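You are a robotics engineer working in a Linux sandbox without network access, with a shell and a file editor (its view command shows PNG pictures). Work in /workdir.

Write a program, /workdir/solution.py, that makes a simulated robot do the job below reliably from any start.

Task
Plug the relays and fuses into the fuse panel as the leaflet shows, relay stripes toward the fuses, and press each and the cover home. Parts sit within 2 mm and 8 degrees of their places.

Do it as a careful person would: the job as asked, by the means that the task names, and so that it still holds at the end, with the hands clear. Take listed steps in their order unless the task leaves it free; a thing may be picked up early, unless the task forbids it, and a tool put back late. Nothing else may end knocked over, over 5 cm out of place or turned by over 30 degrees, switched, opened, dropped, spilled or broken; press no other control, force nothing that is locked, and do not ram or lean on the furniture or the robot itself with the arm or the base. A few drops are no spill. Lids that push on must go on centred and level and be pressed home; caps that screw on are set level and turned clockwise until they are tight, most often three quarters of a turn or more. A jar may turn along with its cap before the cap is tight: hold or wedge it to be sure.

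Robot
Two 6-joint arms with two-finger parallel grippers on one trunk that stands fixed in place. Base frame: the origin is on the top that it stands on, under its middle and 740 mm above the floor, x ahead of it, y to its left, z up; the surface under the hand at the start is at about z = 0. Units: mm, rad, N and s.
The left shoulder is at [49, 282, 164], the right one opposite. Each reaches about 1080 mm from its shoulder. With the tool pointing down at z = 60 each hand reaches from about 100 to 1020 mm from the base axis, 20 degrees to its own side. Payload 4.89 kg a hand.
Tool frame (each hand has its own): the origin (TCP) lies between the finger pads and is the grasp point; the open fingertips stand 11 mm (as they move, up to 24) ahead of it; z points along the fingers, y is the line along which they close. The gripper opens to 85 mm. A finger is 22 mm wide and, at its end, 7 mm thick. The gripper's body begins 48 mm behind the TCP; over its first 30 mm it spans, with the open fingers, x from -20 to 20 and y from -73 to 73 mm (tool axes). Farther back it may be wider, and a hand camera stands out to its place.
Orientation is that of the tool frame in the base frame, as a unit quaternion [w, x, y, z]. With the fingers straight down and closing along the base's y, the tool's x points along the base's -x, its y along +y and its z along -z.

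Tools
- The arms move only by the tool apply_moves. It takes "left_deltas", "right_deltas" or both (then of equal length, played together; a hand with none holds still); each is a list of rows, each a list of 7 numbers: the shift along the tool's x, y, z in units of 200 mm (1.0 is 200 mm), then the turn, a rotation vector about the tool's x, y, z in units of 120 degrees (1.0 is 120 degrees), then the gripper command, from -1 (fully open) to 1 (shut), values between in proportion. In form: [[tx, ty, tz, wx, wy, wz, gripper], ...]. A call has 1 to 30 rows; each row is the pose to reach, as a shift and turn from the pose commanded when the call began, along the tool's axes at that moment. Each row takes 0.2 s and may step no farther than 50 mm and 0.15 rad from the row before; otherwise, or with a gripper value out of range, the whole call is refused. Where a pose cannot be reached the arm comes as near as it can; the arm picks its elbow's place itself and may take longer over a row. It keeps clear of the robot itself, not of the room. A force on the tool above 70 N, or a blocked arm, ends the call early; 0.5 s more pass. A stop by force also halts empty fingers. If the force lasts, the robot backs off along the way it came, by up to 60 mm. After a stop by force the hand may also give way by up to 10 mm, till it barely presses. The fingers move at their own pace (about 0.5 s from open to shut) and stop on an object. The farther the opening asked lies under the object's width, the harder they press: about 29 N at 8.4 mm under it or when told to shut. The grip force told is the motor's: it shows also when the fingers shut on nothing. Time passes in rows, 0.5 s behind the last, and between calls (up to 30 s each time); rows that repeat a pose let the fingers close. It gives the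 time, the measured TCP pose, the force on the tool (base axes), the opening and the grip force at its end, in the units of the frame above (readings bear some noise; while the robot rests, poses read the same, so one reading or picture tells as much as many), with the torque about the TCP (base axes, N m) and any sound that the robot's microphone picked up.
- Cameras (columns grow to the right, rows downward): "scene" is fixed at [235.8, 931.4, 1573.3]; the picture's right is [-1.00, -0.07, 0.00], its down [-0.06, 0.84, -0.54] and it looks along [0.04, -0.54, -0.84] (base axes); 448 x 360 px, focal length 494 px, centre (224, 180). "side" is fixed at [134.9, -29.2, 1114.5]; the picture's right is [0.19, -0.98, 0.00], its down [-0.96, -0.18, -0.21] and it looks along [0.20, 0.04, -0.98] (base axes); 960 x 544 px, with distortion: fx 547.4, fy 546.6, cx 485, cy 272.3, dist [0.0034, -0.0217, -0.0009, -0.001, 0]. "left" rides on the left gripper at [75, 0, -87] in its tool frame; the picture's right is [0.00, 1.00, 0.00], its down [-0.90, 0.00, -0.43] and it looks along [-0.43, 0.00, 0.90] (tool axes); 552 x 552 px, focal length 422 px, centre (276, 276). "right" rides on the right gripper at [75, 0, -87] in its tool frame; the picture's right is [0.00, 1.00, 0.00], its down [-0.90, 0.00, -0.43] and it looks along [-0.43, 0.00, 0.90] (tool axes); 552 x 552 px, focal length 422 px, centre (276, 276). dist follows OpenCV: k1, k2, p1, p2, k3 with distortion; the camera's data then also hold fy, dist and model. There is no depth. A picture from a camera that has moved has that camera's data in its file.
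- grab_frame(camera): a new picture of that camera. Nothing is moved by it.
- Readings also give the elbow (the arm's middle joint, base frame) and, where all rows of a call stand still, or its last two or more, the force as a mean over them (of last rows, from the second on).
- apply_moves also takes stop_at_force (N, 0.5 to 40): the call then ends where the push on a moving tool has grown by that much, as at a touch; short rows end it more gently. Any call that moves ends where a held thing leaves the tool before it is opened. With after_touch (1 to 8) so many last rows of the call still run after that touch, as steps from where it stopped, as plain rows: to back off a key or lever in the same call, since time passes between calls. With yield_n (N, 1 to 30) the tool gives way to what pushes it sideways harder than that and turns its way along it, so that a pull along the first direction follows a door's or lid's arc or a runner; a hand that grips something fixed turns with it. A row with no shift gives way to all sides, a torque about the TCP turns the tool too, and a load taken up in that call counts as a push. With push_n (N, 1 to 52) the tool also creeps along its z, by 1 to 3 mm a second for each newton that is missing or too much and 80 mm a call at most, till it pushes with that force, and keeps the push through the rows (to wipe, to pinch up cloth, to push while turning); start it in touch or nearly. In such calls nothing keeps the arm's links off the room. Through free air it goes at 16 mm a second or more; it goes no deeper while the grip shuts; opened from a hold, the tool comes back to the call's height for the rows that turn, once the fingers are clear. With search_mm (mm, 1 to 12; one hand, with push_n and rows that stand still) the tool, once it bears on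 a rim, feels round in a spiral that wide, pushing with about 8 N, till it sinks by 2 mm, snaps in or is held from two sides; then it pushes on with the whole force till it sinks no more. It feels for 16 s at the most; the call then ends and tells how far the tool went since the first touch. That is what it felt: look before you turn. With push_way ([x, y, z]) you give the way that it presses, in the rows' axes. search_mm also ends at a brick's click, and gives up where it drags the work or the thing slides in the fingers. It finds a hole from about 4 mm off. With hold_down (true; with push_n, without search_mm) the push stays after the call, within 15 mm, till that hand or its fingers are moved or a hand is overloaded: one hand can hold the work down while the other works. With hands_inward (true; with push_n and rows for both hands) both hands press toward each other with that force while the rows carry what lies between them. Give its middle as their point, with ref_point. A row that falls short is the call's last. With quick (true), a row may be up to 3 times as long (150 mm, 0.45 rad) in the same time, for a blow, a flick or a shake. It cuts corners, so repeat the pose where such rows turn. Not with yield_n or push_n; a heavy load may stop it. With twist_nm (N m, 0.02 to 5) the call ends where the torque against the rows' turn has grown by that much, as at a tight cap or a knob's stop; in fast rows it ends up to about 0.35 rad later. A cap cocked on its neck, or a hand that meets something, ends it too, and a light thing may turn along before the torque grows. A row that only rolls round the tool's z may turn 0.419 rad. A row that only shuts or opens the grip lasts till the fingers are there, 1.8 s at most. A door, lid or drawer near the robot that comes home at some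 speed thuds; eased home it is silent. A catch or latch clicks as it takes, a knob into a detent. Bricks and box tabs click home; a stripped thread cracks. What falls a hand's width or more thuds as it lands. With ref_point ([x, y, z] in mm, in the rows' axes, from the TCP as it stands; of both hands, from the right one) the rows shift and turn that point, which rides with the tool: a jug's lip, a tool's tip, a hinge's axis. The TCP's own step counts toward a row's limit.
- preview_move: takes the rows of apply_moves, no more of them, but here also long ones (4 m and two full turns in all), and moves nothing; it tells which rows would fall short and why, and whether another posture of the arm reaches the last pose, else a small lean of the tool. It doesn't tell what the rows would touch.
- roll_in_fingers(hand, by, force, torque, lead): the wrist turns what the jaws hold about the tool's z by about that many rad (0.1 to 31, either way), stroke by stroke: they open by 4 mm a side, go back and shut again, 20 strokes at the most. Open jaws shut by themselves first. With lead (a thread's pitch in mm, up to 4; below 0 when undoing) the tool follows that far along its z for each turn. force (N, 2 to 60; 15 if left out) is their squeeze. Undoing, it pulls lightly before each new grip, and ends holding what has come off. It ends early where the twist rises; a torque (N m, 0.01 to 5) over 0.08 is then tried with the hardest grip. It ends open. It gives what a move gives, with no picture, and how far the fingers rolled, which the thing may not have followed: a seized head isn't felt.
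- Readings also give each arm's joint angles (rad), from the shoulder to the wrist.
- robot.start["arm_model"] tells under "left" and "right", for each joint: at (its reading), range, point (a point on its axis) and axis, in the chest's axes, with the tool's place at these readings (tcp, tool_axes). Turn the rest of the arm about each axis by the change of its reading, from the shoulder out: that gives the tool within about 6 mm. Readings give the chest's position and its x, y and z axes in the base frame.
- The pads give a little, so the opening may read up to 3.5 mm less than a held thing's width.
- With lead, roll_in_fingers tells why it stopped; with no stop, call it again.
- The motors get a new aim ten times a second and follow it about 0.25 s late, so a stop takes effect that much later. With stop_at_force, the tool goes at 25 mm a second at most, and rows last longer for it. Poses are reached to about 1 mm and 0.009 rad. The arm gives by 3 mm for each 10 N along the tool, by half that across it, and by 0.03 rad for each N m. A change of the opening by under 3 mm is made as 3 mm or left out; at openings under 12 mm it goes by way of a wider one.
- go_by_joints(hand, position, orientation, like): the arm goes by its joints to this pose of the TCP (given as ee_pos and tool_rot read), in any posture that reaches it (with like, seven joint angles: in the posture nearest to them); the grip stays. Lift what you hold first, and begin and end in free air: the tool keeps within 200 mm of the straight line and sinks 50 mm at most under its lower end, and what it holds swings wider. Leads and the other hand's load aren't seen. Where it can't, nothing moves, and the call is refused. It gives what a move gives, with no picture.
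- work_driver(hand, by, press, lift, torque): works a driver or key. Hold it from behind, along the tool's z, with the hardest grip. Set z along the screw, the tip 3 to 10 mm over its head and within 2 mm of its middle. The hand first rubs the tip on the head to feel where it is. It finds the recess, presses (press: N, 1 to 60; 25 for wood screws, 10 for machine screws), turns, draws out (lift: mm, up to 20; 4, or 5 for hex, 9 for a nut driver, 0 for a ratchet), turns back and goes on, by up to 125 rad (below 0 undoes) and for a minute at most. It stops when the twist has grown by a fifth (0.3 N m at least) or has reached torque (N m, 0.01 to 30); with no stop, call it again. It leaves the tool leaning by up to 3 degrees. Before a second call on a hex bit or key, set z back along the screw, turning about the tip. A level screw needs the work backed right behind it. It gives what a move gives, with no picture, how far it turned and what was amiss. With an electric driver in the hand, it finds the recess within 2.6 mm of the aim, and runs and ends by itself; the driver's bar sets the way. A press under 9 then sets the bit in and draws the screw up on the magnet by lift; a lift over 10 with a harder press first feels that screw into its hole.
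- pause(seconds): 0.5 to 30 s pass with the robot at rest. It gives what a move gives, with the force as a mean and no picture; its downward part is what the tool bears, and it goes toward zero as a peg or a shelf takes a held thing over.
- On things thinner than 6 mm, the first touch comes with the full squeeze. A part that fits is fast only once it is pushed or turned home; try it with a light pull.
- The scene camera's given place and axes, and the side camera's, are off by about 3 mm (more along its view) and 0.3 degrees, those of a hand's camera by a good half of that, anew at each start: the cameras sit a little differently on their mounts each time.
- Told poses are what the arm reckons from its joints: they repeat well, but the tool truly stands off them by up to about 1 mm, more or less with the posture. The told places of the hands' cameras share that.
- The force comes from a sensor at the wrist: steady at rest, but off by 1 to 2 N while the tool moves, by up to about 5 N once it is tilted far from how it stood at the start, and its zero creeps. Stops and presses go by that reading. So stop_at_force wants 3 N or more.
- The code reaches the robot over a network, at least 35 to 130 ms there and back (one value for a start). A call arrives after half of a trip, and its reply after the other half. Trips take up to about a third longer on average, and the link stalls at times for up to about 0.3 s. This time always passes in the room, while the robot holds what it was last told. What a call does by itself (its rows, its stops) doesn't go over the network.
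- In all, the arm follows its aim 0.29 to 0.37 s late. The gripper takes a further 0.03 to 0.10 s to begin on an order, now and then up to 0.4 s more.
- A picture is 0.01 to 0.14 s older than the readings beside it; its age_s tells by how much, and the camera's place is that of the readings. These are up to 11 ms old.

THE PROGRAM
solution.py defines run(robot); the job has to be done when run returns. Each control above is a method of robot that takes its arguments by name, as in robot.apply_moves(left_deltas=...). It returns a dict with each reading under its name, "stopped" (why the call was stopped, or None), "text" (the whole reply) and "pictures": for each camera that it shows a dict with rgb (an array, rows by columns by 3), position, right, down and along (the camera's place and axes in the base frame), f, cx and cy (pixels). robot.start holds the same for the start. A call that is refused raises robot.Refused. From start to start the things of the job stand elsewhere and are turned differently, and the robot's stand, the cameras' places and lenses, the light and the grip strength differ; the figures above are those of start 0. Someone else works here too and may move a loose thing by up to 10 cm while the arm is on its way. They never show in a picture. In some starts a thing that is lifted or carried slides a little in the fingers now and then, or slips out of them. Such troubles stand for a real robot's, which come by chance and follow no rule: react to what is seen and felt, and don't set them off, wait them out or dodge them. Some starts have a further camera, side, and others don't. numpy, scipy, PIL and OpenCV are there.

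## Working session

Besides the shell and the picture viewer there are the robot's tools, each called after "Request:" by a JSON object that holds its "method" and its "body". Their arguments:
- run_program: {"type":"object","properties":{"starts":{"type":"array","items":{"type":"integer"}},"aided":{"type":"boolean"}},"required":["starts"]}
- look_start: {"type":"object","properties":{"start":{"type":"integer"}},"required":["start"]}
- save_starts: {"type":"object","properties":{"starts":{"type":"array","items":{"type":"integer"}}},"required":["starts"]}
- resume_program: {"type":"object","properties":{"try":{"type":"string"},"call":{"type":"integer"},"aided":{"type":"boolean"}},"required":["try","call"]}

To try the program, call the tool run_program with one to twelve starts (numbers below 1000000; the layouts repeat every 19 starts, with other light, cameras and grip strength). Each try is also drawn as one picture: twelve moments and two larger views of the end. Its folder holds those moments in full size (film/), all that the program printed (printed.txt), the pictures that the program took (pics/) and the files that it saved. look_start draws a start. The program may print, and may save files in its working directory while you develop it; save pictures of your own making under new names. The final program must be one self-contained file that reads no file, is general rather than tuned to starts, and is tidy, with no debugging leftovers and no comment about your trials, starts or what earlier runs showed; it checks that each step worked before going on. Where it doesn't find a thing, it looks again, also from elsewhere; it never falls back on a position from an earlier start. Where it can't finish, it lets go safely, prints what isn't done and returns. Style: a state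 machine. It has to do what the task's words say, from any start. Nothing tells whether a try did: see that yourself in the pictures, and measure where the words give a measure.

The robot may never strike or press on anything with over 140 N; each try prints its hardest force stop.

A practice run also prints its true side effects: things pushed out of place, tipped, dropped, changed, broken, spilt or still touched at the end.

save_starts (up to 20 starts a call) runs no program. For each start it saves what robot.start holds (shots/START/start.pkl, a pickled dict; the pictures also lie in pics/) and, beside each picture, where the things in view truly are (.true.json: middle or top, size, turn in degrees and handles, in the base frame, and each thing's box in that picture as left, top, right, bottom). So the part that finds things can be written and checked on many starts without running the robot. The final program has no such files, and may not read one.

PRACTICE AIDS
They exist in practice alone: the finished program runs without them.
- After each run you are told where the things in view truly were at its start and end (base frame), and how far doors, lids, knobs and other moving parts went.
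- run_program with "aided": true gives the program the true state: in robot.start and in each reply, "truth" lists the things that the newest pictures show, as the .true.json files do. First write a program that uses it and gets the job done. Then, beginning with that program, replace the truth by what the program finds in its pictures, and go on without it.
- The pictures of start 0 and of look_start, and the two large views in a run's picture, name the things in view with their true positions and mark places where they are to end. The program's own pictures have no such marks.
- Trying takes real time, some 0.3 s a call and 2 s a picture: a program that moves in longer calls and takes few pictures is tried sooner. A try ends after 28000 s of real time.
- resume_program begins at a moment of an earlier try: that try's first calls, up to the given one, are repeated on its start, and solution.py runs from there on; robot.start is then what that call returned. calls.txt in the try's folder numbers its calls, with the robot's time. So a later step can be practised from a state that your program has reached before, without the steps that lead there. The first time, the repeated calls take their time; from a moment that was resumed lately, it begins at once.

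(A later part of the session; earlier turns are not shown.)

```bash
cd /workdir; wc -l src/*.py; cat src/j_job.py
```

```text
   137 src/a_geometry.py
   101 src/b_things.py
   245 src/c_body.py
    91 src/d_arm.py
   193 src/e_picture.py
   163 src/f_fit.py
   355 src/g_find.py
   295 src/h_plan.py
   137 src/i_rig.py
   495 src/j_job.py
  2212 total
# --------------------------------------------------------------------------------------
# The job
# --------------------------------------------------------------------------------------

# Where the pins are tried, relative to the socket, when they don't go in at first.
PECKS = np.array(sorted(grid((0, -1.3, 1.3, -2.6, 2.6), (0, -1.4, 1.4, -2.8, 2.8, -4.2, 4.2), [0]),
                        key=lambda peck: length(peck * (1.2, 1, 1))))[:23]
MOST_SURVEYS, MOST_TRIES = 10, 30


class State(enum.Enum):
    START = enum.auto()
    FIND_PANEL = enum.auto()
    MEASURE_PANEL = enum.auto()
    SURVEY = enum.auto()
    LOCATE = enum.auto()
    PLAN = enum.auto()
    APPROACH = enum.auto()
    DRAG = enum.auto()
    PICK = enum.auto()
    CARRY = enum.auto()
    SET_DOWN = enum.auto()
    PLUG_IN = enum.auto()
    PRESS = enum.auto()
    CHECK_PARTS = enum.auto()
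    NOTE_PANEL = enum.auto()
    SEARCH_PANEL = enum.auto()
    RECOVER = enum.auto()
    FINISH = enum.auto()
    DONE = enum.auto()


class Job:
    """The state machine: each state is the method of its name, which returns the next state."""

    def __init__(self, robot):
        self.rig = Rig(robot)
        self.steps = STEPS + [("cover", "", 0)]
        self.fixed, self.panels, self.seated = [], {}, {}
        self.offsets = {arm: np.zeros(3) for arm in self.rig.arms}
        self.pictures, self.panel_views, self.phantoms, self.failures = [], [], [], []
        self.part = self.move = self.doubted = self.gripped = self.fell_at = None
        self.surveys = self.tries = 0

    def run(self):
        state = State.START
        while state is not State.DONE:
            try:
                state = getattr(self, state.name.lower())()
            except (ValueError, IndexError, cv2.error) as error:
                print(f"{state.name} failed: {error}")
                state = {State.RECOVER: State.FINISH, State.FINISH: State.DONE}.get(state, State.RECOVER)

    # What is known

    @property
    def others(self):
        return [thing for thing in self.rig.things if thing is not self.part]

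    @property
    def loose(self):
        return [thing for thing in self.rig.things if thing not in self.fixed]

    @property
    def missing(self):
        return [f"{colour} {kind}".strip() for kind, colour, _ in self.steps]

    def home(self, arm):
        """Where the step's part belongs, as this arm reckons its own poses."""
        kind, _, socket = self.steps[0]
        return self.panels[arm] @ home_on_panel(kind, socket)

    def holding(self):
        grip, widest = self.move.grip, 9 if self.part.kind == "cover" and not self.move.plugs_in else 2.5
        return -5 - grip.slack < self.move.arm.gap - grip.width < widest + grip.slack

    def doubt(self, thing):
        """How much less a find counts for lying where nothing was found before, or far from where it fell."""
        doubt = 0.1 * sum(name == thing.name and length(thing.centre - place) < 15 for name, place in self.phantoms)
        if self.fell_at is not None and thing.name == self.missing[0]:
            doubt += 0.14 * ramp(length(thing.centre - self.fell_at), 150, 300)
        return doubt

    def take_stock(self, pictures):
        """Finds the blocks and all that is still loose."""
        things = list(self.fixed)
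        blocks = ["relay block", "fuse block"]
        for picture in pictures:
            picture.hide(things)
        view = TopView(pictures)
        things += choose([found for kind in blocks for found in find_large(kind, view, things)], blocks, 0.45)
        for picture in pictures:
            picture.hide(things)
        view = TopView(pictures)

        def rated(found):
            return [(score - self.doubt(thing), thing) for score, thing in found]

        candidates = [candidate for kind, colour in sorted({step[:2] for step in self.steps})
                      for candidate in rated(find_loose(kind, colour, view, things))]
        kind, colour, _ = self.steps[0]
        wanted = [name for name in self.missing if name == self.missing[0]]
        if kind != "cover" and len(choose(candidates, wanted, LEAST_EVIDENCE[kind] - 0.1)) < len(wanted):
            candidates += rated(find_parts(kind, colour, TopView(pictures, self.fell_at), things, any_attitude=True))
        self.rig.things = things + choose(candidates, self.missing, 0.3)
        self.part = None

    # States

    def start(self):
        """Lifts both hands well above the table and draws them back."""
        for arm in self.rig.arms:
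            arm.line(raised(arm.aim, max(390 - arm.aim[2, 3], 10)))
        for arm in self.rig.arms:
            self.rig.park(arm)
        self.rig.keep_out.append(UNKNOWN_WALL)
        return State.FIND_PANEL

    def find_panel(self):
        self.surveys += 1
        if self.surveys > MOST_SURVEYS:
            return State.FINISH
        pictures = self.rig.scan([])
        leaflet = find_leaflet(pictures)
        for picture in pictures:
            picture.hide([leaflet])
        panels = choose(find_large("panel", TopView(pictures), [leaflet]), ["panel"], 0.5)
        if not panels:
            return State.FIND_PANEL
        self.fixed = [panels[0], leaflet]
        self.rig.keep_out = [WALL.moved(leaflet.pose)] + [box.moved(panels[0].pose) for box in NEXT_TABLES]
        self.take_stock(pictures)
        return State.MEASURE_PANEL

    def measure_panel(self):
        """Each hand sights the slots from several sides, which also tells how its camera sits."""
        panel, self.panel_views = self.fixed[0], []
        for arm in list(self.rig.arms):
            pictures = []
            for y, lean in ((0, (-0.2, 0)), (-60, (0, 0.45)), (0, (0.45, 0)), (60, (0, -0.45))):
                target = placed(panel.pose, y * Y[None])[0]
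                picture = self.rig.look(target, unit(np.r_[lean, 1]), 230, [], pictures, [arm])
                if picture:
                    pictures.append(picture)
                    self.panel_views.append((arm, arm.aim, picture))
            measured = measure_panel(pictures, panel.pose)
            if measured is None:
                return State.FIND_PANEL
            self.panels[arm], arm.camera_error = measured
            for picture in pictures:
                picture.camera = nudged(picture.told, arm.camera_error)
        panel.pose = between(*self.panels.values(), 0.5)
        return State.LOCATE

    def survey(self):
        self.surveys += 1
        if self.surveys > MOST_SURVEYS:
            return State.FINISH
        self.take_stock(self.rig.scan(self.fixed))
        kind = self.steps[0][0]
        return State.SEARCH_PANEL if kind == "cover" or kind == "relay" and self.fell_at is not None else State.LOCATE

    def locate(self):
        """Looks closely at a part for the present step, and at what lies around it."""
        self.tries += 1
        if self.tries > MOST_TRIES:
            return State.FINISH
        kind, colour, _ = self.steps[0]
        if self.part is None:
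            loose = [thing for thing in self.loose if (thing.kind, thing.colour) == (kind, colour)]
            if not loose:
                return State.SURVEY
            # One that has fallen on the panel goes first, as it may be in the way there.
            self.part = max(loose, key=lambda thing: self.fixed[0].boxes()[0].distance(thing.centre * (1, 1, 0)) < 5)
        part, others = self.part, self.others
        found, evidence, self.pictures = part, 0.0, []
        for number in range(4):
            side = {"relay": found.pose[:3, 2], "fuse": 0.6 * found.pose[:3, 2],
                    "cover": -np.sign(found.pose[0, 0]) * found.pose[:3, 0]}[kind]
            picture = self.rig.look(found.centre, unit(1.1 * Z + side * (number > 0)), 260 if kind == "cover" else 180,
                                    others, self.pictures)
            if picture is None:
                break
            self.pictures.append(picture)
            found, evidence = examine(found if evidence > LEAST_EVIDENCE[kind] else part, self.pictures, others)
            if evidence < LEAST_EVIDENCE[kind] - 0.2 or number and found.facing_known:
                break
        if evidence < LEAST_EVIDENCE[kind] or intrudes(found, self.fixed) or not true_to_colour(found, self.pictures):
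            return self.search_nearby()
        part.pose, part.facing_known = found.pose, found.facing_known
        if kind == "cover" and self.surveys and upside_down(part, self.pictures):
            part.pose, part.facing_known = part.pose @ shift(COVER_HEIGHT * Z) @ turn(Y, math.pi), False
        self.refit_neighbours()
        return State.PLAN

    def search_nearby(self):
        """Looks for the missing part in the newest pictures; failing that, all over the table."""
        part, others = self.part, self.others
        self.phantoms.append((part.name, part.centre))
        candidates = find_loose(part.kind, part.colour, TopView(self.pictures), others) if self.pictures else []
        found = choose([(score, thing) for score, thing in candidates if length(thing.centre - part.centre) > 8],
                       [part.name], LEAST_EVIDENCE[part.kind])
        if not found:
            return State.SURVEY
        part.pose = found[0].pose
        return State.LOCATE

    def refit_neighbours(self):
        for thing in self.others:
            if thing not in self.fixed and min(box.distance(self.part.centre) for box in thing.boxes()) < 70:
                for picture in self.pictures:
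                    picture.hide([other for other in self.rig.things if other is not thing])
                pose, evidence = refit(thing, self.pictures)
                if evidence > 0.55:
                    thing.pose = pose

    def plan(self):
        """Chooses between taking the part straight home, laying it down elsewhere first, and dragging it free."""
        home = self.home(self.rig.arms[0])
        homes = [home, home @ turn(Z, math.pi)][:2 if self.part.kind == "fuse" else 1]
        grip = GRIPS[self.part.kind]
        takes = [(way, grip, margin) for margin in SELF_MARGINS for way in (Planner.direct, Planner.fetch)]
        drags = [(Planner.drag, grip, margin) for margin in SELF_MARGINS]
        lifts = [(Planner.fetch, other, margin) for margin in SELF_MARGINS[:2] for other in OTHER_FUSE_GRIPS
                 if self.part.kind == "fuse" and self.part.centre[2] > PANEL_TOP]
        # Tight grasps come after dragging, unless that has been tried for long.
        ways = takes[:4] + lifts + drags[:2] + takes[4:] + drags[2:] if self.tries < 6 else takes + lifts + drags
        for way, grip, margin in ways:
            rooms = {arm: self.rig.room(arm, margin, self.others) for arm in self.rig.arms}
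            self.move = way(Planner(self.part, grip, self.others, homes, rooms, self.failures))
            if self.move:
                if self.move.plugs_in:
                    self.move.goal = self.home(self.move.arm) @ inverse(home) @ self.move.goal
                return State.APPROACH
        self.failures = []
        return State.SURVEY

    def give_up_pose(self, tool):
        self.failures.append((self.move.arm, tool))
        self.tries += 1

    def approach(self):
        """Brings the hand over the part and checks that it is still there."""
        arm, part = self.move.arm, self.part
        if self.tries > MOST_TRIES:
            return State.FINISH
        tool, slid = part.pose @ self.move.grasp, self.move.goal @ self.move.grasp
        then = [tool, raised(tool, HOVER)] if self.move.opening else [tool, slid, raised(slid, HOVER)]
        if not self.rig.go(arm, raised(tool, HOVER), then=then):
            arm.grip(self.move.opening)
            if not self.rig.go(arm, raised(tool, HOVER), then=then):
                self.give_up_pose(tool)
                return State.PLAN
        picture = self.rig.picture(arm, self.others)
        if picture.shows(part.boxes()[0].corners()[None], 45).mean() > 0.4:
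            pose, evidence = refit(part, [picture])
            if evidence > LEAST_EVIDENCE[part.kind] - 0.12 and apart(pose, part.pose)[0] < 5:
                part.pose = between(part.pose, pose, 0.25)
            elif self.doubted is None or length(self.doubted - part.centre) > 4:
                self.doubted = part.centre
                return State.LOCATE
        arm.grip(self.move.opening)
        return State.PICK if self.move.opening else State.DRAG

    def drag(self):
        """Presses lightly on the part's top with shut fingers and slides it."""
        arm, tool = self.move.arm, self.part.pose @ self.move.grasp
        slide = origin_of(self.move.goal) - origin_of(self.part.pose)
        arm.line(raised(tool, 10), stop_at_force=5)
        touched = not arm.line(raised(tool, -6), step=1.5, stop_at_force=3.5)
        if touched and apart(tool, arm.pose)[0] < 12:
            start = arm.pose
            arm.line(shift(slide) @ start, step=4, push_n=5, push_way=(-start[2, :3]).tolist(), stop_at_force=15)
            self.part.pose = shift(0.9 * (origin_of(arm.pose) - origin_of(start)) * (1, 1, 0)) @ self.part.pose
        else:
            self.give_up_pose(tool)
        arm.line(raised(arm.pose, HOVER + 5))
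        return State.LOCATE

    def pick(self):
        part, move, arm = self.part, self.move, self.move.arm
        tool = part.pose @ move.grasp
        arm.line(raised(tool, HOVER - 5))
        arm.line(tool, step=5, rest=2, stop_at_force=6)
        if apart(tool, arm.pose)[0] < 3.5:
            if arm.reply["stopped"]:
                arm.line(raised(arm.pose, 2))
            # The jaws centre and square the part; what is off within their plane stays.
            off = inverse(tool) @ arm.pose
            move.grasp = nudged(move.grasp, np.r_[origin_of(off), turn_vector(off)] * (1, 0, 1, 0, 1, 0))
            arm.grip(0.0)
            if self.holding():
                # The cover is too clear to be watched in the hand.
                self.gripped = self.rig.picture(arm, []) if move.plugs_in and part.kind != "cover" else None
                arm.line(raised(arm.aim, HOVER), step=14)
                self.rig.things = self.others
                return State.CARRY
            arm.grip(move.opening)
        self.give_up_pose(tool)
        arm.line(raised(arm.pose, HOVER + 5))
        return State.LOCATE

    def carry(self):
        move, arm = self.move, self.move.arm
        load = placed(inverse(move.grasp), outline_points(self.part.kind))
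        tool = move.goal @ move.grasp
        arrived = self.holding() and self.rig.go(arm, raised(tool, HOVER), load, [tool])
        if not self.holding():
            return self.dropped()
        if not arrived:
            return self.take_back()
        if self.gripped and has_slid(self.part.kind, move.grasp, self.gripped, self.rig.picture(arm, [])):
            return self.take_back()
        return State.PLUG_IN if move.plugs_in else State.SET_DOWN

    def dropped(self):
        """Notes that the part has left the fingers and lies somewhere below them."""
        arm = self.move.arm
        self.part.pose = at_rest(self.part.kind, LYING[self.part.kind], *origin_of(arm.pose)[:2], 0.0)
        self.rig.things, self.fell_at = self.others + [self.part], self.part.centre
        arm.line(raised(arm.pose, HOVER))
        return State.SURVEY

    def take_back(self):
        """Turns the move into one that lays the part down where it was taken."""
        move = self.move
        if move.goal is self.part.pose:
            return State.FINISH
        self.give_up_pose(move.goal @ move.grasp)
        move.goal, move.plugs_in, self.gripped = self.part.pose, False, None
        return State.CARRY

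    def let_go(self, pose):
        arm = self.move.arm
        arm.grip(max(self.move.grip.width + 9, arm.gap + 8))
        self.part.pose = pose
        self.rig.things = self.others + [self.part]
        arm.line(raised(arm.pose, HOVER), step=14)

    def set_down(self):
        move, arm = self.move, self.move.arm
        tool = move.goal @ move.grasp
        if arm.line(raised(tool, 8), step=8, stop_at_force=6):
            arm.line(raised(tool, -4), step=1.5, stop_at_force=4)
        if not self.holding():
            return self.dropped()
        if arm.pose[2, 3] - tool[2, 3] > 12 and move.goal is not self.part.pose:
            arm.line(raised(tool, HOVER + 10))
            return self.take_back()
        self.let_go(move.goal)
        return State.LOCATE

    def plug_in(self):
        """Lowers the pins into the socket, feeling around for it if they stand on the panel."""
        move, arm = self.move, self.move.arm
        tool, rims = move.goal @ move.grasp, [9.0 if self.part.kind == "cover" else PIN_LENGTH]

        def place():
            return origin_of(arm.pose @ inverse(move.grasp)) - origin_of(move.goal)

        if self.part.kind == "fuse":
            # A fuse stands only with its pins well in, so their ends are first felt on the panel beside the slots.
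            aside = move.goal[:3, 1] * math.copysign(6, move.goal[:3, 1] @ tool[:3, 2])
            if arm.line(shift(aside + (PIN_LENGTH + 4) * Z) @ tool, step=8, stop_at_force=6):
                arm.line(raised(arm.aim, -8), step=1.0, stop_at_force=5)
            rims = [np.clip(place()[2], PIN_LENGTH - 4, PIN_LENGTH + 3)]
        for peck in PECKS + self.offsets[arm]:
            rim = min(np.percentile(rims, 75), rims[0] + 2)
            if place()[2] < rim + 4:
                arm.line(raised(arm.pose, rim + 5 - place()[2]))
            arm.line(shift(peck + (rim + 3) * Z) @ tool, step=8, rest=2, stop_at_force=6)
            for least, force in ((-5, 8), (1.5, 8), (3, 13)):
                if least < rim - place()[2] < 7:
                    arm.line(raised(arm.aim, rim - 11.5 - place()[2]), step=1.5, stop_at_force=force)
            if not self.holding():
                return self.dropped()
            if rim - place()[2] > 4.3:
                self.offsets[arm] += 0.4 * (np.clip(place(), -2, 2) * (1, 1, 0) - self.offsets[arm])
                self.let_go(raised(move.goal, np.clip(place()[2], 0, 6)))
                return State.PRESS
            rims.append(place()[2])
            if len(rims) > 3 and min(rims[1:]) > rims[0] + 5:
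                break
        arm.line(raised(arm.pose, HOVER))
        return self.take_back()

    def go_over(self, arm, kind, home):
        """Brings the hand over a thing at home. Returns the pose in which shut fingers touch its top, or None."""
        top = shift(self.offsets[arm]) @ raised(home, SHAPES[kind][0].corners()[:, 2].max() + fingertip(0))
        tools = top @ turn(Z, np.arange(4) * 90 * DEG) @ FINGERS_DOWN
        tools = tools[np.argsort(np.abs(arm.chain.solve(tools)[0] - arm.joints).max(axis=-1))]
        return next((tool for tool in tools if self.rig.go(arm, raised(tool, HOVER - 10))), None)

    def push_home(self, arm, tool):
        """Presses down with shut fingers; tells whether they end at the height of the pose."""
        arm.opening = 0.0
        arm.line(raised(tool, 14), rest=3 if arm.gap > 5 else 1)
        for force in (28, 40):
            arm.line(raised(tool, -16), step=2, stop_at_force=force)
            height = arm.pose[2, 3] - tool[2, 3]
            if not 1.3 < height < 8:
                break
            arm.line(raised(arm.pose, 4))
        arm.line(raised(tool, HOVER - 10))
        return -3 < height <= 1.3

    def press(self):
        """Looks whether the part stands in its socket, presses it home and checks its height."""
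        arm, part, home = self.move.arm, self.part, self.move.goal
        for along in (0, -85, 85) if part.kind == "cover" else [0]:
            tool = self.go_over(arm, part.kind, home @ shift(along * Y))
            if tool is None:
                return State.LOCATE
            if part.kind != "cover":
                pose, evidence = refit(part, [self.rig.picture(arm, self.others)])
                if evidence < 0.36 or apart(pose, part.pose)[0] > 6:
                    return State.LOCATE
            if not self.push_home(arm, tool):
                self.tries += 1
                return State.PLAN if part.kind == "cover" else State.LOCATE
        part.pose = home
        self.fixed.append(part)
        self.seated[self.steps.pop(0)] = part
        self.part, self.fell_at, self.failures, self.tries, self.surveys = None, None, [], 0, 0
        return {0: State.FINISH, 1: State.CHECK_PARTS}.get(len(self.steps), State.LOCATE)

    def check_parts(self):
        """Before the cover goes on, feels whether every part still sits home; takes up again what doesn't."""
        arm, loose = self.move.arm, []
        for step, part in list(self.seated.items()):
            tool = self.go_over(arm, part.kind, self.panels[arm] @ home_on_panel(step[0], step[2]))
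            if tool is not None and not self.push_home(arm, tool):
                loose.append(step)
                self.fixed.remove(self.seated.pop(step))
        self.steps = loose + self.steps
        return State.SURVEY if loose else State.NOTE_PANEL

    def note_panel(self):
        """Takes pictures of the filled panel: if the clear cover falls there, it shows only against these."""
        pictures, self.panel_views, covers = [], [], [thing for thing in self.loose if thing.kind == "cover"]
        for lean in ((0, 0), (-0.5, 0.5), (-0.5, -0.5), (0.6, 0)):
            picture = self.rig.look(self.fixed[0].centre, unit(np.r_[lean, 1]), 380, covers, pictures)
            if picture:
                pictures.append(picture)
                self.panel_views.append((self.rig.arms[0], self.rig.arms[0].aim, picture))
        return State.LOCATE

    def search_panel(self):
        """Compares the panel with its earlier pictures, to see whether the cover or a relay has fallen on it."""
        (kind, colour, _), pictures, changes = self.steps[0], [], []
        for arm, tool, earlier in self.panel_views:
            arm.opening = WIDE_OPEN
            if self.rig.go(arm, tool):
                if kind == "relay":
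                    earlier.hide(self.seated.values())
                exposure = self.rig.shoot(arm)
                pictures.append(self.rig.picture(arm, self.fixed, exposure))
                changes.append(self.rig.picture(arm, [], exposure))
                changes[-1].subtract(earlier, self.fixed[0].pose)
        if kind == "cover":
            part = find_fallen_cover(changes)
        else:
            part = find_fallen_relay(colour, changes, pictures, self.fixed)
        if part is None:
            return State.LOCATE
        namesakes = [thing for thing in self.loose if thing.name == part.name]
        twins = [thing for thing in namesakes if length(thing.centre - part.centre) > 21]
        self.rig.things = ([thing for thing in self.rig.things if thing not in namesakes]
                           + twins[:self.missing.count(part.name) - 1] + [part])
        self.part, self.doubted = part, part.centre
        return State.PLAN

    def lay_down(self):
        """Lowers what is still held till it rests, and lets it go."""
        if self.part and self.move and self.holding() and not self.move.arm.opening:
            arm = self.move.arm
            arm.line(raised(arm.pose, -arm.pose[2, 3]), step=5, stop_at_force=5)
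            self.let_go(arm.pose @ inverse(self.move.grasp))

    def recover(self):
        """After a state has broken off, begins again by looking."""
        self.lay_down()
        return State.SURVEY if len(self.panels) == 2 else State.FIND_PANEL

    def finish(self):
        """Clears the hands away and tells what isn't done."""
        self.lay_down()
        for arm in self.rig.arms:
            self.rig.park(arm)
        print("Not done: " + ", ".join(self.missing) if self.steps else "All parts and the cover are pressed home.")
        return State.DONE


def run(robot):
    Job(robot).run()
```

```bash
cd /workdir; ls -la runs/041_start242 runs/041_start242/pics | tail -30; sed -n '150,216p' runs/041_start242/calls.txt | tr '\n' ';'; free -g; nproc; cat dev/stress2.py; cat dev/trace.py
```

```text
-rw-r--r-- 1 agent agent    191 Jan  1  1970 195_right.json
-rw-r--r-- 1 agent agent 355403 Jan  1  1970 195_right.png
-rw-r--r-- 1 agent agent    193 Jan  1  1970 198_right.json
-rw-r--r-- 1 agent agent 363681 Jan  1  1970 198_right.png
-rw-r--r-- 1 agent agent    195 Jan  1  1970 201_right.json
-rw-r--r-- 1 agent agent 359827 Jan  1  1970 201_right.png
-rw-r--r-- 1 agent agent    195 Jan  1  1970 204_right.json
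-rw-r--r-- 1 agent agent 380021 Jan  1  1970 204_right.png
-rw-r--r-- 1 agent agent    195 Jan  1  1970 208_right.json
-rw-r--r-- 1 agent agent 348802 Jan  1  1970 208_right.png
-rw-r--r-- 1 agent agent    196 Jan  1  1970 212_right.json
-rw-r--r-- 1 agent agent 331910 Jan  1  1970 212_right.png
-rw-r--r-- 1 agent agent    196 Jan  1  1970 216_right.json
-rw-r--r-- 1 agent agent 358881 Jan  1  1970 216_right.png
-rw-r--r-- 1 agent agent    192 Jan  1  1970 220_right.json
-rw-r--r-- 1 agent agent 339580 Jan  1  1970 220_right.png
-rw-r--r-- 1 agent agent    197 Jan  1  1970 223_right.json
-rw-r--r-- 1 agent agent 372263 Jan  1  1970 223_right.png
-rw-r--r-- 1 agent agent    195 Jan  1  1970 229_right.json
-rw-r--r-- 1 agent agent 349309 Jan  1  1970 229_right.png
-rw-r--r-- 1 agent agent    198 Jan  1  1970 232_right.json
-rw-r--r-- 1 agent agent 376681 Jan  1  1970 232_right.png
-rw-r--r-- 1 agent agent    194 Jan  1  1970 237_left.json
-rw-r--r-- 1 agent agent 389473 Jan  1  1970 237_left.png
-rw-r--r-- 1 agent agent    197 Jan  1  1970 241_left.json
-rw-r--r-- 1 agent agent 408165 Jan  1  1970 241_left.png
-rw-r--r-- 1 agent agent    194 Jan  1  1970 244_left.json
-rw-r--r-- 1 agent agent 398242 Jan  1  1970 244_left.png
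-rw-r--r-- 1 agent agent    197 Jan  1  1970 249_left.json
-rw-r--r-- 1 agent agent 405717 Jan  1  1970 249_left.png
150 272.3 s preview_move;151 277.4 s apply_moves;152 277.4 s grab_frame;153 277.5 s preview_move;154 282.6 s apply_moves;155 282.7 s grab_frame;156 282.8 s preview_move;157 285.3 s apply_moves;158 285.3 s grab_frame;159 285.4 s preview_move;160 290.7 s apply_moves;161 290.7 s grab_frame;162 290.9 s preview_move;163 294.4 s apply_moves;164 294.5 s preview_move;165 297.6 s apply_moves;166 297.6 s grab_frame;167 297.7 s preview_move;168 300.2 s apply_moves;169 300.2 s grab_frame;170 300.3 s preview_move;171 303.8 s apply_moves;172 303.9 s grab_frame;173 304.0 s preview_move;174 307.3 s apply_moves;175 307.3 s grab_frame;176 307.4 s preview_move;177 311.7 s apply_moves;178 311.7 s grab_frame;179 311.8 s preview_move;180 317.4 s apply_moves;181 319.6 s apply_moves;182 319.7 s grab_frame;183 319.8 s preview_move;184 325.3 s apply_moves;185 327.8 s apply_moves;186 327.8 s grab_frame;187 357.9 s preview_move;188 362.8 s apply_moves;189 362.8 s grab_frame;190 363.2 s preview_move;191 368.3 s apply_moves;192 368.3 s grab_frame;193 368.7 s preview_move;194 374.2 s apply_moves;195 379.7 s apply_moves;196 383.9 s apply_moves;197 384.0 s grab_frame;198 384.4 s preview_move;199 388.9 s apply_moves;200 388.9 s grab_frame;201 389.3 s preview_move;202 394.0 s apply_moves;203 394.1 s preview_move;204 398.4 s apply_moves;205 398.4 s grab_frame;206 398.8 s preview_move;207 404.1 s apply_moves;208 404.2 s grab_frame;209 404.5 s preview_move;210 409.0 s apply_moves;211 409.1 s grab_frame;212 409.4 s preview_move;213 414.9 s apply_moves;214 420.4 s apply_moves;215 424.7 s apply_moves;216 424.8 s grab_frame;               total        used        free      shared  buff/cache   available
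Mem:               3           0           3           0           0           3
Swap:              0           0           0
2

# ---- experiment: let parts go over the panel
import random
_rnd=random.Random()
DROPS={1:1,4:2,9:1,10:1,11:1,12:2}
def _carry(self):
    move,arm=self.move,self.move.arm; n=len(STEPS)+1-len(self.steps); D=CUR.setdefault('dropped',{})
    if not move.plugs_in or D.get(n,0)>=DROPS.get(n,0): return _old_carry(self)
    load = placed(inverse(move.grasp), outline_points(self.part.kind)); tool=move.goal@move.grasp
    at=placed(self.fixed[0].pose,np.array([[_rnd.uniform(-35,35),_rnd.uniform(-90,90),0]]))[0]
    off=(at-origin_of(move.goal))*(1,1,0)
    if not (self.holding() and self.rig.go(arm, shift(off)@raised(tool, HOVER+_rnd.uniform(5,35))@turn(Y,_rnd.uniform(-0.4,0.4)), load) and self.holding()): return _old_carry(self)
    D[n]=D.get(n,0)+1; log('    INDUCED drop at',origin_of(arm.pose).round())
    arm.grip(arm.gap+14); arm.grip(0)
    return self.dropped()
MOST_SURVEYS,MOST_TRIES=6,20
_old_carry=Job.carry; Job.carry=_carry


# ---- development tracing
import pickle, time, traceback
np.set_printoptions(precision=1,suppress=True,linewidth=200)
LOG=[]; SHOTS=[]; T0=time.time(); CUR={'state':'','calls':0,'truth':None}
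def log(*a): LOG.append(' '.join(str(x) for x in a))
class Spy:
    def __init__(s,r): s.r=r; s.start=r.start; s.Refused=r.Refused
    def apply_moves(s,**k):
        try: r=s.r.apply_moves(**k)
        except s.Refused as e: log('    REFUSED',e); raise
        CUR['calls']+=1; CUR['time']=r['time']; h='left' if 'left_deltas' in k else 'right'
        j=CUR['job']; dep=''
        if CUR['state']=='PLUG_IN':
            a=j.move.arm; old=a.reply; a.reply=r; dep='off %s'%(origin_of(a.pose@inverse(j.move.grasp))-origin_of(j.move.goal)); a.reply=old
        heard=[l for l in r['text'].splitlines() if l.startswith('heard') or 'short' in l]
        if r['stopped'] or heard or (CUR['state']=='PLUG_IN' and k.get('stop_at_force',0)>7) or 'push_n' in k:
            log('      #%d'%CUR['calls'],h[0],np.array(r[h+'_ee_pos']),'F',np.array(r[h+'_force']),'gap',r[h+'_finger_gap'],k.get('stop_at_force',k.get('push_n','')),('stop' if 'changed by' in str(r['stopped']) else str(r['stopped'])[:150]) if r['stopped'] else '',dep,*[x[:150] for x in heard])
        return r
    def grab_frame(s,camera):
        r=s.r.grab_frame(camera=camera); CUR['calls']+=1; CUR['truth']=r.get('truth'); return r
    def preview_move(s,**k):
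        try: r=s.r.preview_move(**k)
        except s.Refused as e: log('    preview refused',e); raise
        CUR['calls']+=1
        if 'fall short' in r['text']: log('    preview',r['text'][:170])
        return r
    def __getattr__(s,n): return getattr(s.r,n)
def wrap(cls,name,after):
    f=getattr(cls,name) if cls else globals()[name]
    def g(*a,**k):
        r=f(*a,**k); after(r,*a,**k); return r
    setattr(cls,name,g) if cls else globals().__setitem__(name,g)
def _shot(r,rig,arm):
    p=dict(r[0]); p['jpg']=cv2.imencode('.png',p.pop('rgb'))[1]; j=CUR['job']
    SHOTS.append(dict(state=CUR['state'],call=CUR['calls'],pic=p,gap=r[1],spheres=r[2],cam=arm.name,err=arm.camera_error,pose=arm.pose,truth=CUR['truth'],colour=rig.table_colours.get(arm.name),
        things=[(t.kind,t.pose,t.colour) for t in j.others],part=j.part and (j.part.kind,j.part.pose,j.part.colour),grasp=j.move and j.move.grasp,goal=j.move and j.move.goal))
wrap(Rig,'shoot',_shot)
wrap(Rig,'go',lambda r,rig,arm,goal,*a,**k: r or log('    go FAILED',arm.name,origin_of(goal),'at',origin_of(arm.pose)))
wrap(None,'examine',lambda r,t,p,o: log('    examine pic',len(SHOTS)-1,r[0].centre,'z',(10*r[0].pose[:3,2]).round(),'ev %.2f'%r[1],r[0].facing_known))
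wrap(None,'refit',lambda r,t,p: t is CUR['job'].part and log('    refit pic',len(SHOTS)-1,origin_of(r[0])-origin_of(t.pose),'%.1fdeg'%(apart(r[0],t.pose)[1]/DEG),'ev %.2f'%r[1]))
wrap(None,'find_fallen_cover',lambda r,p: log('    fallen cover pics',len(SHOTS)-len(p),len(SHOTS)-1,r and (r.centre,(10*r.pose[:3,2]).round(),round(heading(r.pose[:3,1])/DEG)),[(t['centre'],t['yaw'],t['tilt']) for t in CUR['truth'] or [] if 'cover' in t['name']]))
wrap(None,'find_fallen_relay',lambda r,*a: log('    fallen relay',r and r.centre))
wrap(Job,'push_home',lambda r,j,a,t: r or log('    push_home FAILED'))
wrap(None,'has_slid',lambda r,*a: r and log('    SLID pic',len(SHOTS)-1))
wrap(None,'true_to_colour',lambda r,t,p: r or log('    wrong colour'))
wrap(Job,'take_stock',lambda r,j,p: log('    stock',len(j.rig.things),[(t.name,*map(int,t.centre[:2])) for t in j.rig.things if t not in j.fixed] if CUR['state']=='SURVEY' else ''))
SNAPS={}; RESUME=None
import io,base64,zlib
class _P(pickle.Pickler):
    def persistent_id(s,o):
        if isinstance(o,Spy): return 'spy'
        if isinstance(o,Picture): return 'none'
        if isinstance(o,type) and o.__name__ in globals() and globals()[o.__name__] is o and o.__module__==Job.__module__: return 'cls:'+o.__name__
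        if isinstance(o,dict) and 'pictures' in o and 'text' in o: return 'reply'
def snap(job):
    b=io.BytesIO(); _P(b).dump(job); return b.getvalue()
def unsnap(data,spy,reply):
    u=pickle.Unpickler(io.BytesIO(data)); u.persistent_load=lambda k:{'spy':spy,'none':None,'reply':reply}[k] if k[:4]!='cls:' else globals()[k[4:]]
    job=u.load(); job.__dict__.setdefault('fell_at',None); job.pictures=[]; job.panel_views=[]; return job
def run(robot):
    if RESUME:
        name,CUR['calls'],data=pickle.loads(zlib.decompress(base64.b64decode(RESUME))); job=unsnap(data,Spy(robot),robot.start); state=State[name]
    else: job=Job(Spy(robot)); state=State.START
    CUR['job']=job; seq=''
    try:
        while state is not State.DONE:
            CUR['state']=state.name
            if state is not State.START: SNAPS[CUR['calls'],state.name]=zlib.compress(snap(job))
            if state is State.APPROACH:
                m=job.move; log('    move',m.arm.name,'plug' if m.plugs_in else 'fetch' if m.opening else 'drag','lean %.0f'%(np.arccos(min(1,-(job.part.pose@m.grasp)[2,2]))/DEG),'open',m.opening,'w',m.grip.width,'merit %.2f'%m.merit,'to',origin_of(m.goal))
            log(state.name,len(STEPS)+1-len(job.steps),job.steps[0][:2] if job.steps and state is State.LOCATE else '','#%d t%.0f r%.0f'%(CUR['calls'],CUR.get('time',0),time.time()-T0))
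            seq+={'SURVEY':'S','LOCATE':'l','DRAG':'D','SET_DOWN':'F','PLUG_IN':'i','PRESS':'p ','FIND_PANEL':'S ','CHECK_PARTS':'C ','SEARCH_PANEL':'K'}.get(state.name,'')
            if len(STEPS)+1-len(job.steps)>=STOP_AFTER: break
            state=getattr(job,state.name.lower())()
    except Exception:
        log(traceback.format_exc()); print(traceback.format_exc()[-600:])
    print(seq,'t%.0f r%.0f'%(CUR.get('time',0),time.time()-T0))
    open('log.txt','w').write('\n'.join(LOG)+'\n'); pickle.dump(SHOTS,open('shots.pkl','wb')); pickle.dump(SNAPS,open('snaps.pkl','wb'))
STOP_AFTER=99
```

```bash
cd /workdir; cat src/e_picture.py src/i_rig.py
```

```text
# --------------------------------------------------------------------------------------
# Pictures
# --------------------------------------------------------------------------------------

# Each tone is a line through the plane of log(red / green) and log(blue / green), both taken
# relative to the table's, with a tolerance and a range of log brightness. Glare moves a colour
# along its line toward grey.
TONES = {
    "blue": ([(-0.15, 0.42), (-0.3, 0.57), (-0.65, 0.79), (-1.0, 0.9), (-0.55, 0.55)], 0.05, (-9, 9)),
    "green": ([(-0.2, -0.02), (-0.5, -0.22), (-0.9, -0.47), (-1.5, -0.7)], 0.02, (-9, 9)),
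    "yellow": ([(0.03, -0.2), (0.07, -0.5), (0.12, -2.0)], 0.015, (-9, 9)),
    "orange": ([(0.19, -0.02), (0.38, -0.27), (0.5, -0.7), (0.62, -1.7)], 0.015, (-9, 9)),
    "red": ([(0.3, 0.13), (0.8, 0.09), (1.6, -0.06), (1.3, -0.28), (0.85, -0.12)], 0.02, (-9, 9)),
    "black": ([(-0.025, 0.11), (-0.035, 0.16)], 0.03, (-9, -0.38)),
    "dark": ([(0.03, -0.04), (-0.035, 0.16)], 0.04, (-9, -1.15)),
    "white": ([(-0.03, 0.08), (-0.04, 0.11)], 0.022, (-0.45, 9)),
    "metal": ([(-0.04, 0.11), (-0.07, 0.19)], 0.03, (-0.7, 9)),
    "wood": ([(0.12, -0.11), (0.22, -0.33), (0.3, -0.5)], 0.015, (-9, 9)),
    "grey": ([(-0.04, 0.14), (-0.08, 0.22)], 0.035, (-1.2, 9)),
    "smoke": ([(-0.02, -0.005), (-0.05, 0.04)], 0.025, (-1.3, 9)),
    "table": ([(-0.012, 0.018), (0.035, -0.05)], 0.025, (-0.9, 9)),
}
FAR = 5000.0


def ramp(value, start, end):
    return np.clip((value - start) / (end - start), 0, 1)


def log_colours(rgb):
    """The two log colour ratios and the log brightness of each pixel."""
    logs = np.log(cv2.GaussianBlur(rgb.astype(np.float32), (0, 0), 0.9) + 8)
    return logs[..., ::2] - logs[..., 1:2], logs.mean(axis=-1)


def table_colour(shots):
    """The colour ratios and the brightness of the table as one camera shows it."""
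    samples = np.vstack([np.dstack(log_colours(shot["rgb"]))[:330:6, ::6].reshape(-1, 3) for shot in shots])
    samples = samples[(length(samples[:, :2] - (0.05, -0.12)) < 0.22) & (samples[:, 2] > 4.0)]
    colour = np.median(samples, axis=0)
    for radius in (0.12, 0.08, 0.05, 0.04, 0.03):
        colour = np.median(samples[length(samples[:, :2] - colour[:2]) < radius], axis=0)
    return colour


def entry_depth(box, eye, rays):
    """How far along each ray a box begins, FAR where the ray misses it."""
    start = (eye - origin_of(box.pose)) @ box.pose[:3, :3]
    way = rays @ box.pose[:3, :3]
    way = np.where(np.abs(way) < 1e-9, 1e-9, way)
    near, far = (-box.half * np.sign(way) - start) / way, (box.half * np.sign(way) - start) / way
    near, far = near.max(axis=-1), far.min(axis=-1)
    return np.where((near < far) & (near > 0), near, FAR)


def blocked(eye, points, spheres):
    """Whether one of the spheres lies between the eye and each point."""
    rays, centres = points - eye, spheres[:, :3] - eye
    depth = unit(rays) @ centres.T
    tangent = dot(centres, centres) - spheres[:, 3] ** 2
    return ((depth > 0) & (depth < length(rays)[:, None]) & (tangent > 0) & (depth ** 2 > tangent)).any(axis=-1)


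def in_frame(cameras, points):
    """Whether points lie in the part of a hand camera's picture that the open fingers leave free."""
    local = placed(inverse(cameras), points)
    u, v = np.moveaxis(local[..., :2] / np.maximum(local[..., 2:], 1.0), -1, 0)
    return (np.abs(u) < 0.6) & (v > -0.6) & ((v < 0.13) | (np.abs(u) < 0.26) & (v < 0.5))


def sample(image, pixels, border=0.0):
    """The image's values at pixel positions (n, m, 2)."""
    return cv2.remap(image, (pixels - 0.5).astype(np.float32), None, cv2.INTER_LINEAR,
                     borderMode=cv2.BORDER_CONSTANT, borderValue=border)


class Picture:
    """A hand camera's picture, with what the robot and known things hide in it."""

    def __init__(self, shot, colour, camera_error, gap, robot_spheres):
        self.rgb, self.focal, self.centre = shot["rgb"], shot["f"], np.array([shot["cx"], shot["cy"]])
        axes = Rotation.from_matrix(np.array([shot["right"], shot["down"], shot["along"]]).T).as_matrix()
        self.told = pose_of(axes, shot["position"])
        self.camera = nudged(self.told, camera_error)
        self.chroma, self.light = log_colours(self.rgb)
        self.chroma -= colour[:2]
        table = length(self.chroma) < 0.04
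        self.light -= np.median(self.light[table]) if table.mean() > 0.08 else colour[2]
        self.layers = {}
        self.robot_depth = self.depth = self.draw_robot(gap, robot_spheres)
        self.hide([])

    @property
    def eye(self):
        return origin_of(self.camera)

    def pixels(self, local):
        return self.centre + self.focal * local[..., :2] / np.maximum(local[..., 2:], 1.0)

    def project(self, points):
        local = placed(inverse(self.camera), points)
        return self.pixels(local), local[..., 2]

    def draw_robot(self, gap, spheres):
        depth = np.full(self.light.shape, FAR, np.float32)
        centres, depths = self.project(spheres[:, :3])
        for index in np.argsort(-depths):
            radius, distance = spheres[index, 3], depths[index]
            if distance > 1.2 * radius:
                size = self.focal * radius / math.sqrt(distance ** 2 - radius ** 2)
                cv2.circle(depth, np.int32(centres[index]), int(size), float(distance - radius / 2), -1)
        for side in (-1, 1):
            finger = np.vstack([finger_points(gap), grid((-20, 20), (side * gap / 2, side * 75), (-35, -60))])
            finger = placed(inverse(CAMERA_ON_TOOL), finger[finger[:, 1] * side > 0])
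            hull = cv2.convexHull(np.int32(self.pixels(finger)))
            cv2.fillConvexPoly(depth, hull, 0.0)
            cv2.polylines(depth, [hull], True, 0.0, 7)
        depth[-22:] = 0
        return depth

    def hide(self, things):
        """Notes how far one can see at each pixel, with these things in the way."""
        self.depth = self.robot_depth.copy()
        size = np.array(self.light.shape[::-1])
        for box in POST + [box for thing in things for box in thing.boxes()]:
            corners, depths = self.project(box.corners())
            if depths.max() < 1:
                continue
            low, high = (corners.min(axis=0), corners.max(axis=0) + 1) if depths.min() > 1 else (0 * size, size)
            (left, top), (right, bottom) = np.clip([low, high], 0, size).astype(int)
            if right > left + 2 and bottom > top + 2:
                pixels = np.dstack(np.meshgrid(np.arange(left + 1, right, 2), np.arange(top + 1, bottom, 2)))
                rays = np.dstack([(pixels - self.centre) / self.focal, np.ones(pixels.shape[:2])])
                depth = entry_depth(box, self.eye, rays @ self.camera[:3, :3].T).astype(np.float32)
                window = self.depth[top:bottom, left:right]
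                np.minimum(window, cv2.resize(depth, window.shape[::-1], interpolation=cv2.INTER_NEAREST), window)

    def shows(self, points, slack=4.0):
        """Whether each of the points (n, m, 3) is in plain view."""
        pixels, depths = self.project(points)
        return sample(self.depth, pixels) > np.maximum(depths - slack, 1.0)

    def tone(self, name):
        """How well each pixel matches a tone, from 0 to 1."""
        if name not in self.layers:
            line, tolerance, (darkest, brightest) = TONES[name]
            line = np.array(line, np.float32)
            chroma = cv2.GaussianBlur(self.chroma, (0, 0), 1.5) if name in ("white", "smoke") else self.chroma
            u, v = cv2.split(chroma)
            miss = np.inf
            for start, way in zip(line, np.diff(line, axis=0)):
                share = np.clip(((u - start[0]) * way[0] + (v - start[1]) * way[1]) / (way @ way), 0, 1)
                nearest = start[0] + share * way[0], start[1] + share * way[1]
                spread = tolerance + 0.1 * cv2.magnitude(*nearest)
                miss = np.minimum(miss, cv2.magnitude(u - nearest[0], v - nearest[1]) / spread)
            self.layers[name] = (np.exp(-0.25 * miss ** 2 - 0.04 * miss ** 4)
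                                 * ramp(self.light, darkest - 0.2, darkest + 0.1)
                                 * ramp(self.light, brightest + 0.25, brightest - 0.1)).astype(np.float32)
            if name == "black":
                self.layers[name] = np.maximum(self.layers[name], self.tone("dark"))
            if name == "smoke":
                self.layers[name] *= ramp(self.table_light() - self.light, 0.08, 0.3)
        return self.layers[name]

    def subtract(self, earlier, panel):
        """Keeps only what has changed since an earlier picture from the same place, in the cover's tone."""
        points = placed(panel, grid((-90, 90), (-90, 90), [5]))
        warp = cv2.getPerspectiveTransform(*(np.float32(picture.project(points)[0]) for picture in (earlier, self)))
        free = cv2.erode(np.float32(FAR * (earlier.depth == FAR)), np.ones((15, 15), np.uint8))
        before = np.dstack([earlier.chroma, earlier.light, free])
        before = cv2.warpPerspective(before, warp, self.light.shape)
        change = np.dstack([self.chroma, self.light]) - before[..., :3]
        # Shadows change the light over wide areas.
        change -= cv2.resize(ndimage.median_filter(change[::8, ::8], (25, 25, 1)), self.light.shape)
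        self.chroma, self.light, self.depth = change[..., :2], change[..., 2], np.minimum(self.depth, before[..., 3])
        self.layers = {"smoke": np.float32(ramp(length(cv2.GaussianBlur(change, (0, 0), 1.2) * (2, 2, 1)), 0.07, 0.2))}

    def table_light(self):
        """The brightness of the bare table around each pixel."""
        bare = cv2.erode(np.where(self.tone("table") > 0.6, self.light, -0.5), np.ones((5, 5), np.uint8))
        return cv2.blur(cv2.dilate(bare, np.ones((71, 71), np.uint8)), (41, 41))

    def edges(self):
        """The structure tensor, scaled so that every clear edge answers with about 1."""
        if "edges" not in self.layers:
            channels = np.dstack([self.light, 0.8 * self.chroma])
            du, dv = (cv2.Sobel(channels, cv2.CV_32F, *order, scale=0.125) for order in ((1, 0), (0, 1)))
            tensor = np.dstack([dot(du, du), dot(du, dv), dot(dv, dv)])
            strongest = cv2.dilate(np.sqrt(tensor[..., 0] + tensor[..., 2]), np.ones((5, 5), np.uint8))
            self.layers["edges"] = tensor / (cv2.blur(strongest, (3, 3))[..., None] + 0.02) ** 2
        return self.layers["edges"]


# --------------------------------------------------------------------------------------
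# Both arms among the things on the table
# --------------------------------------------------------------------------------------

# What is kept clear of until the table has been seen, and the layer that no route enters.
UNKNOWN_TABLE = [Box.spanning((400, -350, 0), (900, 400, 275)), Box.spanning((-100, -700, 0), (900, 700, 50))]
UNKNOWN_WALL = Box.spanning((640, -2000, 0), (1200, 2000, 2000))
LOW_LAYER = Box.spanning((-2000, -2000, 0), (2000, 2000, 30))
NEXT_TABLES = [Box.spanning((x, side * 1160 - 500, -PANEL_TOP), (600, side * 1160 + 500, top))
               for side in (-1, 1) for x, top in ((-600, 50), (170, 280))]


class Rig:
    """Moves the arms about without touching anything, and takes pictures."""

    def __init__(self, robot):
        self.robot = robot
        self.arms = [Arm(robot, "left"), Arm(robot, "right")]
        self.things, self.keep_out = [], list(UNKNOWN_TABLE)
        self.table_colours = {}

    def other(self, arm):
        return self.arms[1 - self.arms.index(arm)]

    def room(self, arm, margin, things=None, postures=PARKINGS):
        other = self.other(arm)
        boxes = [box for thing in (self.things if things is None else things) for box in thing.boxes()]
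        return Room(self.keep_out + boxes,
                    [np.vstack([other.chain.foot(), other.chain.whole(q, WIDE_OPEN)]) for q in postures], margin)

    def route(self, arm, goal, posture, margin, load=None):
        room = self.room(arm, margin, postures=[posture])
        room.boxes.append(LOW_LAYER)
        return room.route(arm.chain, arm.aim, goal, max(arm.opening, arm.gap), load)

    def park(self, arm, parkings=PARKINGS):
        for margin, q in itertools.product(SELF_MARGINS, parkings):
            path = self.route(arm, arm.chain.tool(q), self.other(arm).joints, margin)
            if path is not None and (arm.can_follow(path) or margin == SELF_MARGINS[-1]):
                arm.opening = WIDE_OPEN if arm.gap > 60 else arm.opening
                if arm.follow(path):
                    return True
        return False

    def go(self, arm, goal, load=None, then=()):
        """Brings the tool to a pose from which it can go on to these, with the other arm out of its way."""
        other = self.other(arm)
        self.arms = [arm, other]
        parkings = sorted(PARKINGS, key=lambda q: length(q - other.joints))
        for margin, q in itertools.product(SELF_MARGINS, parkings):
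            path = self.route(arm, goal, q, margin, load)
            if (path is not None and (length(q - other.joints) < 0.1 or self.park(other, [q]))
                    and arm.can_follow(path, then)):
                return arm.follow(path)
        return False

    def shoot(self, arm):
        """A shot of a hand's camera, and where the robot was when it was taken."""
        other = self.other(arm)
        spheres = np.vstack([arm.chain.foot(), other.chain.foot(), other.chain.whole(other.joints, other.gap),
                             *arm.chain.spheres(arm.joints, arm.gap)[:2]])
        return self.robot.grab_frame(camera=arm.name)["pictures"][arm.name], arm.gap, spheres

    def picture(self, arm, hidden_by, exposure=None):
        shot, gap, spheres = exposure or self.shoot(arm)
        picture = Picture(shot, self.table_colours[arm.name], arm.camera_error, gap, spheres)
        picture.hide(hidden_by)
        return picture

    def sight(self, arm, tools, points, things):
        """For each tool pose, which of the points its camera would see."""
        cameras = tools @ CAMERA_ON_TOOL
        own = np.concatenate(arm.chain.spheres(arm.chain.solve(tools)[0], WIDE_OPEN)[:3], axis=-2)
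        fixed = np.vstack([arm.chain.foot(), self.other(arm).chain.foot()])
        seen = in_frame(cameras, points)
        for row, eye, spheres in zip(seen, origin_of(cameras), own):
            row &= ~blocked(eye, points, np.vstack([spheres, fixed]))
            for box in POST + [box for thing in things for box in thing.boxes()]:
                row &= entry_depth(box, eye, points - eye) > 1
        return seen

    def open_views(self, arm, tools, margin):
        room = self.room(arm, margin)
        room.boxes.append(LOW_LAYER)
        return tools[room.clearance(arm.chain, tools, WIDE_OPEN) > 8]

    def look(self, target, direction, distance, hidden_by, earlier=(), arms=None):
        """A picture of a point from about that direction and distance, unlike the earlier ones; or None."""
        tools = np.concatenate([view_poses(target, distance + more, np.array([8, 24, 40, 54]) * DEG,
                                           np.arange(0, 360, 20) * DEG) for more in (0, 70)])
        near = [thing for thing in hidden_by if min(box.distance(target) for box in thing.boxes()) < 150]
        points = target + grid((-12, 0, 12), (-12, 0, 12), [4])
        offers = []
        for margin, (rank, arm) in itertools.product(SELF_MARGINS[:2], enumerate(arms or self.arms)):
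            views = self.open_views(arm, tools, margin)
            if len(views):
                rays = origin_of(views @ CAMERA_ON_TOOL) - target
                travel = np.abs(arm.chain.solve(views)[0] - arm.joints).max(axis=-1)
                merits = (3 * unit(rays) @ direction + 3 * self.sight(arm, views, points, near).mean(axis=-1)
                          - 0.08 * travel - length(rays) / 300 - 0.1 * rank + margin / 100)
                for picture in earlier:
                    likeness = unit(rays) @ unit(picture.eye - target)
                    merits -= np.where(likeness > 0.99, np.inf, 1.5 * ramp(likeness, 0.88, 0.97))
                offers += [(merits[index], arm, views[index]) for index in np.argsort(-merits)[:3]
                           if np.isfinite(merits[index])]
        for _, arm, view in sorted(offers, key=lambda offer: -offer[0])[:4]:
            arm.opening = WIDE_OPEN
            if self.go(arm, view):
                return self.picture(arm, hidden_by)
        return None

    def scan(self, hidden_by):
        """Pictures that cover the table, each time from other places."""
        cells = grid(np.arange(-60, 720, 40), np.arange(-620, 661, 40), [10])
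        worth = np.where((np.abs(cells[:, 1]) < 480) & (cells[:, 0] < 600), 1, 0.35)
        seen, exposures = np.zeros(len(cells)), []
        for arm in list(self.arms):
            arm.opening = WIDE_OPEN
            targets = grid((80, 230, 380, 530), arm.chain.side * np.array([0, 160, 320, 480]), [0])
            targets[:, :2] += RANDOM.uniform(-30, 30, 2)
            bearings = (np.arange(8) + RANDOM.uniform()) * 45 * DEG
            views = np.concatenate([view_poses(target, 430, [0, 22 * DEG], bearings) for target in targets])
            views = self.open_views(arm, views, SELF_MARGINS[0])
            sights = self.sight(arm, views, cells, []) & (arm.chain.side * cells[:, 1] > -60)
            for _ in range(7):
                gains = sights @ (worth * 0.35 ** seen)
                best = np.argmax(gains / (3 + np.abs(arm.chain.solve(views)[0] - arm.joints).max(axis=-1)))
                if self.go(arm, views[best]):
                    exposures.append((arm, self.shoot(arm)))
                    seen += sights[best]
                sights[best] = False
        for arm in self.arms:
            if arm.name not in self.table_colours:
                self.table_colours[arm.name] = table_colour([shot for by, (shot, _, _) in exposures if by is arm])
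        return [self.picture(arm, hidden_by, exposure) for arm, exposure in exposures]
```

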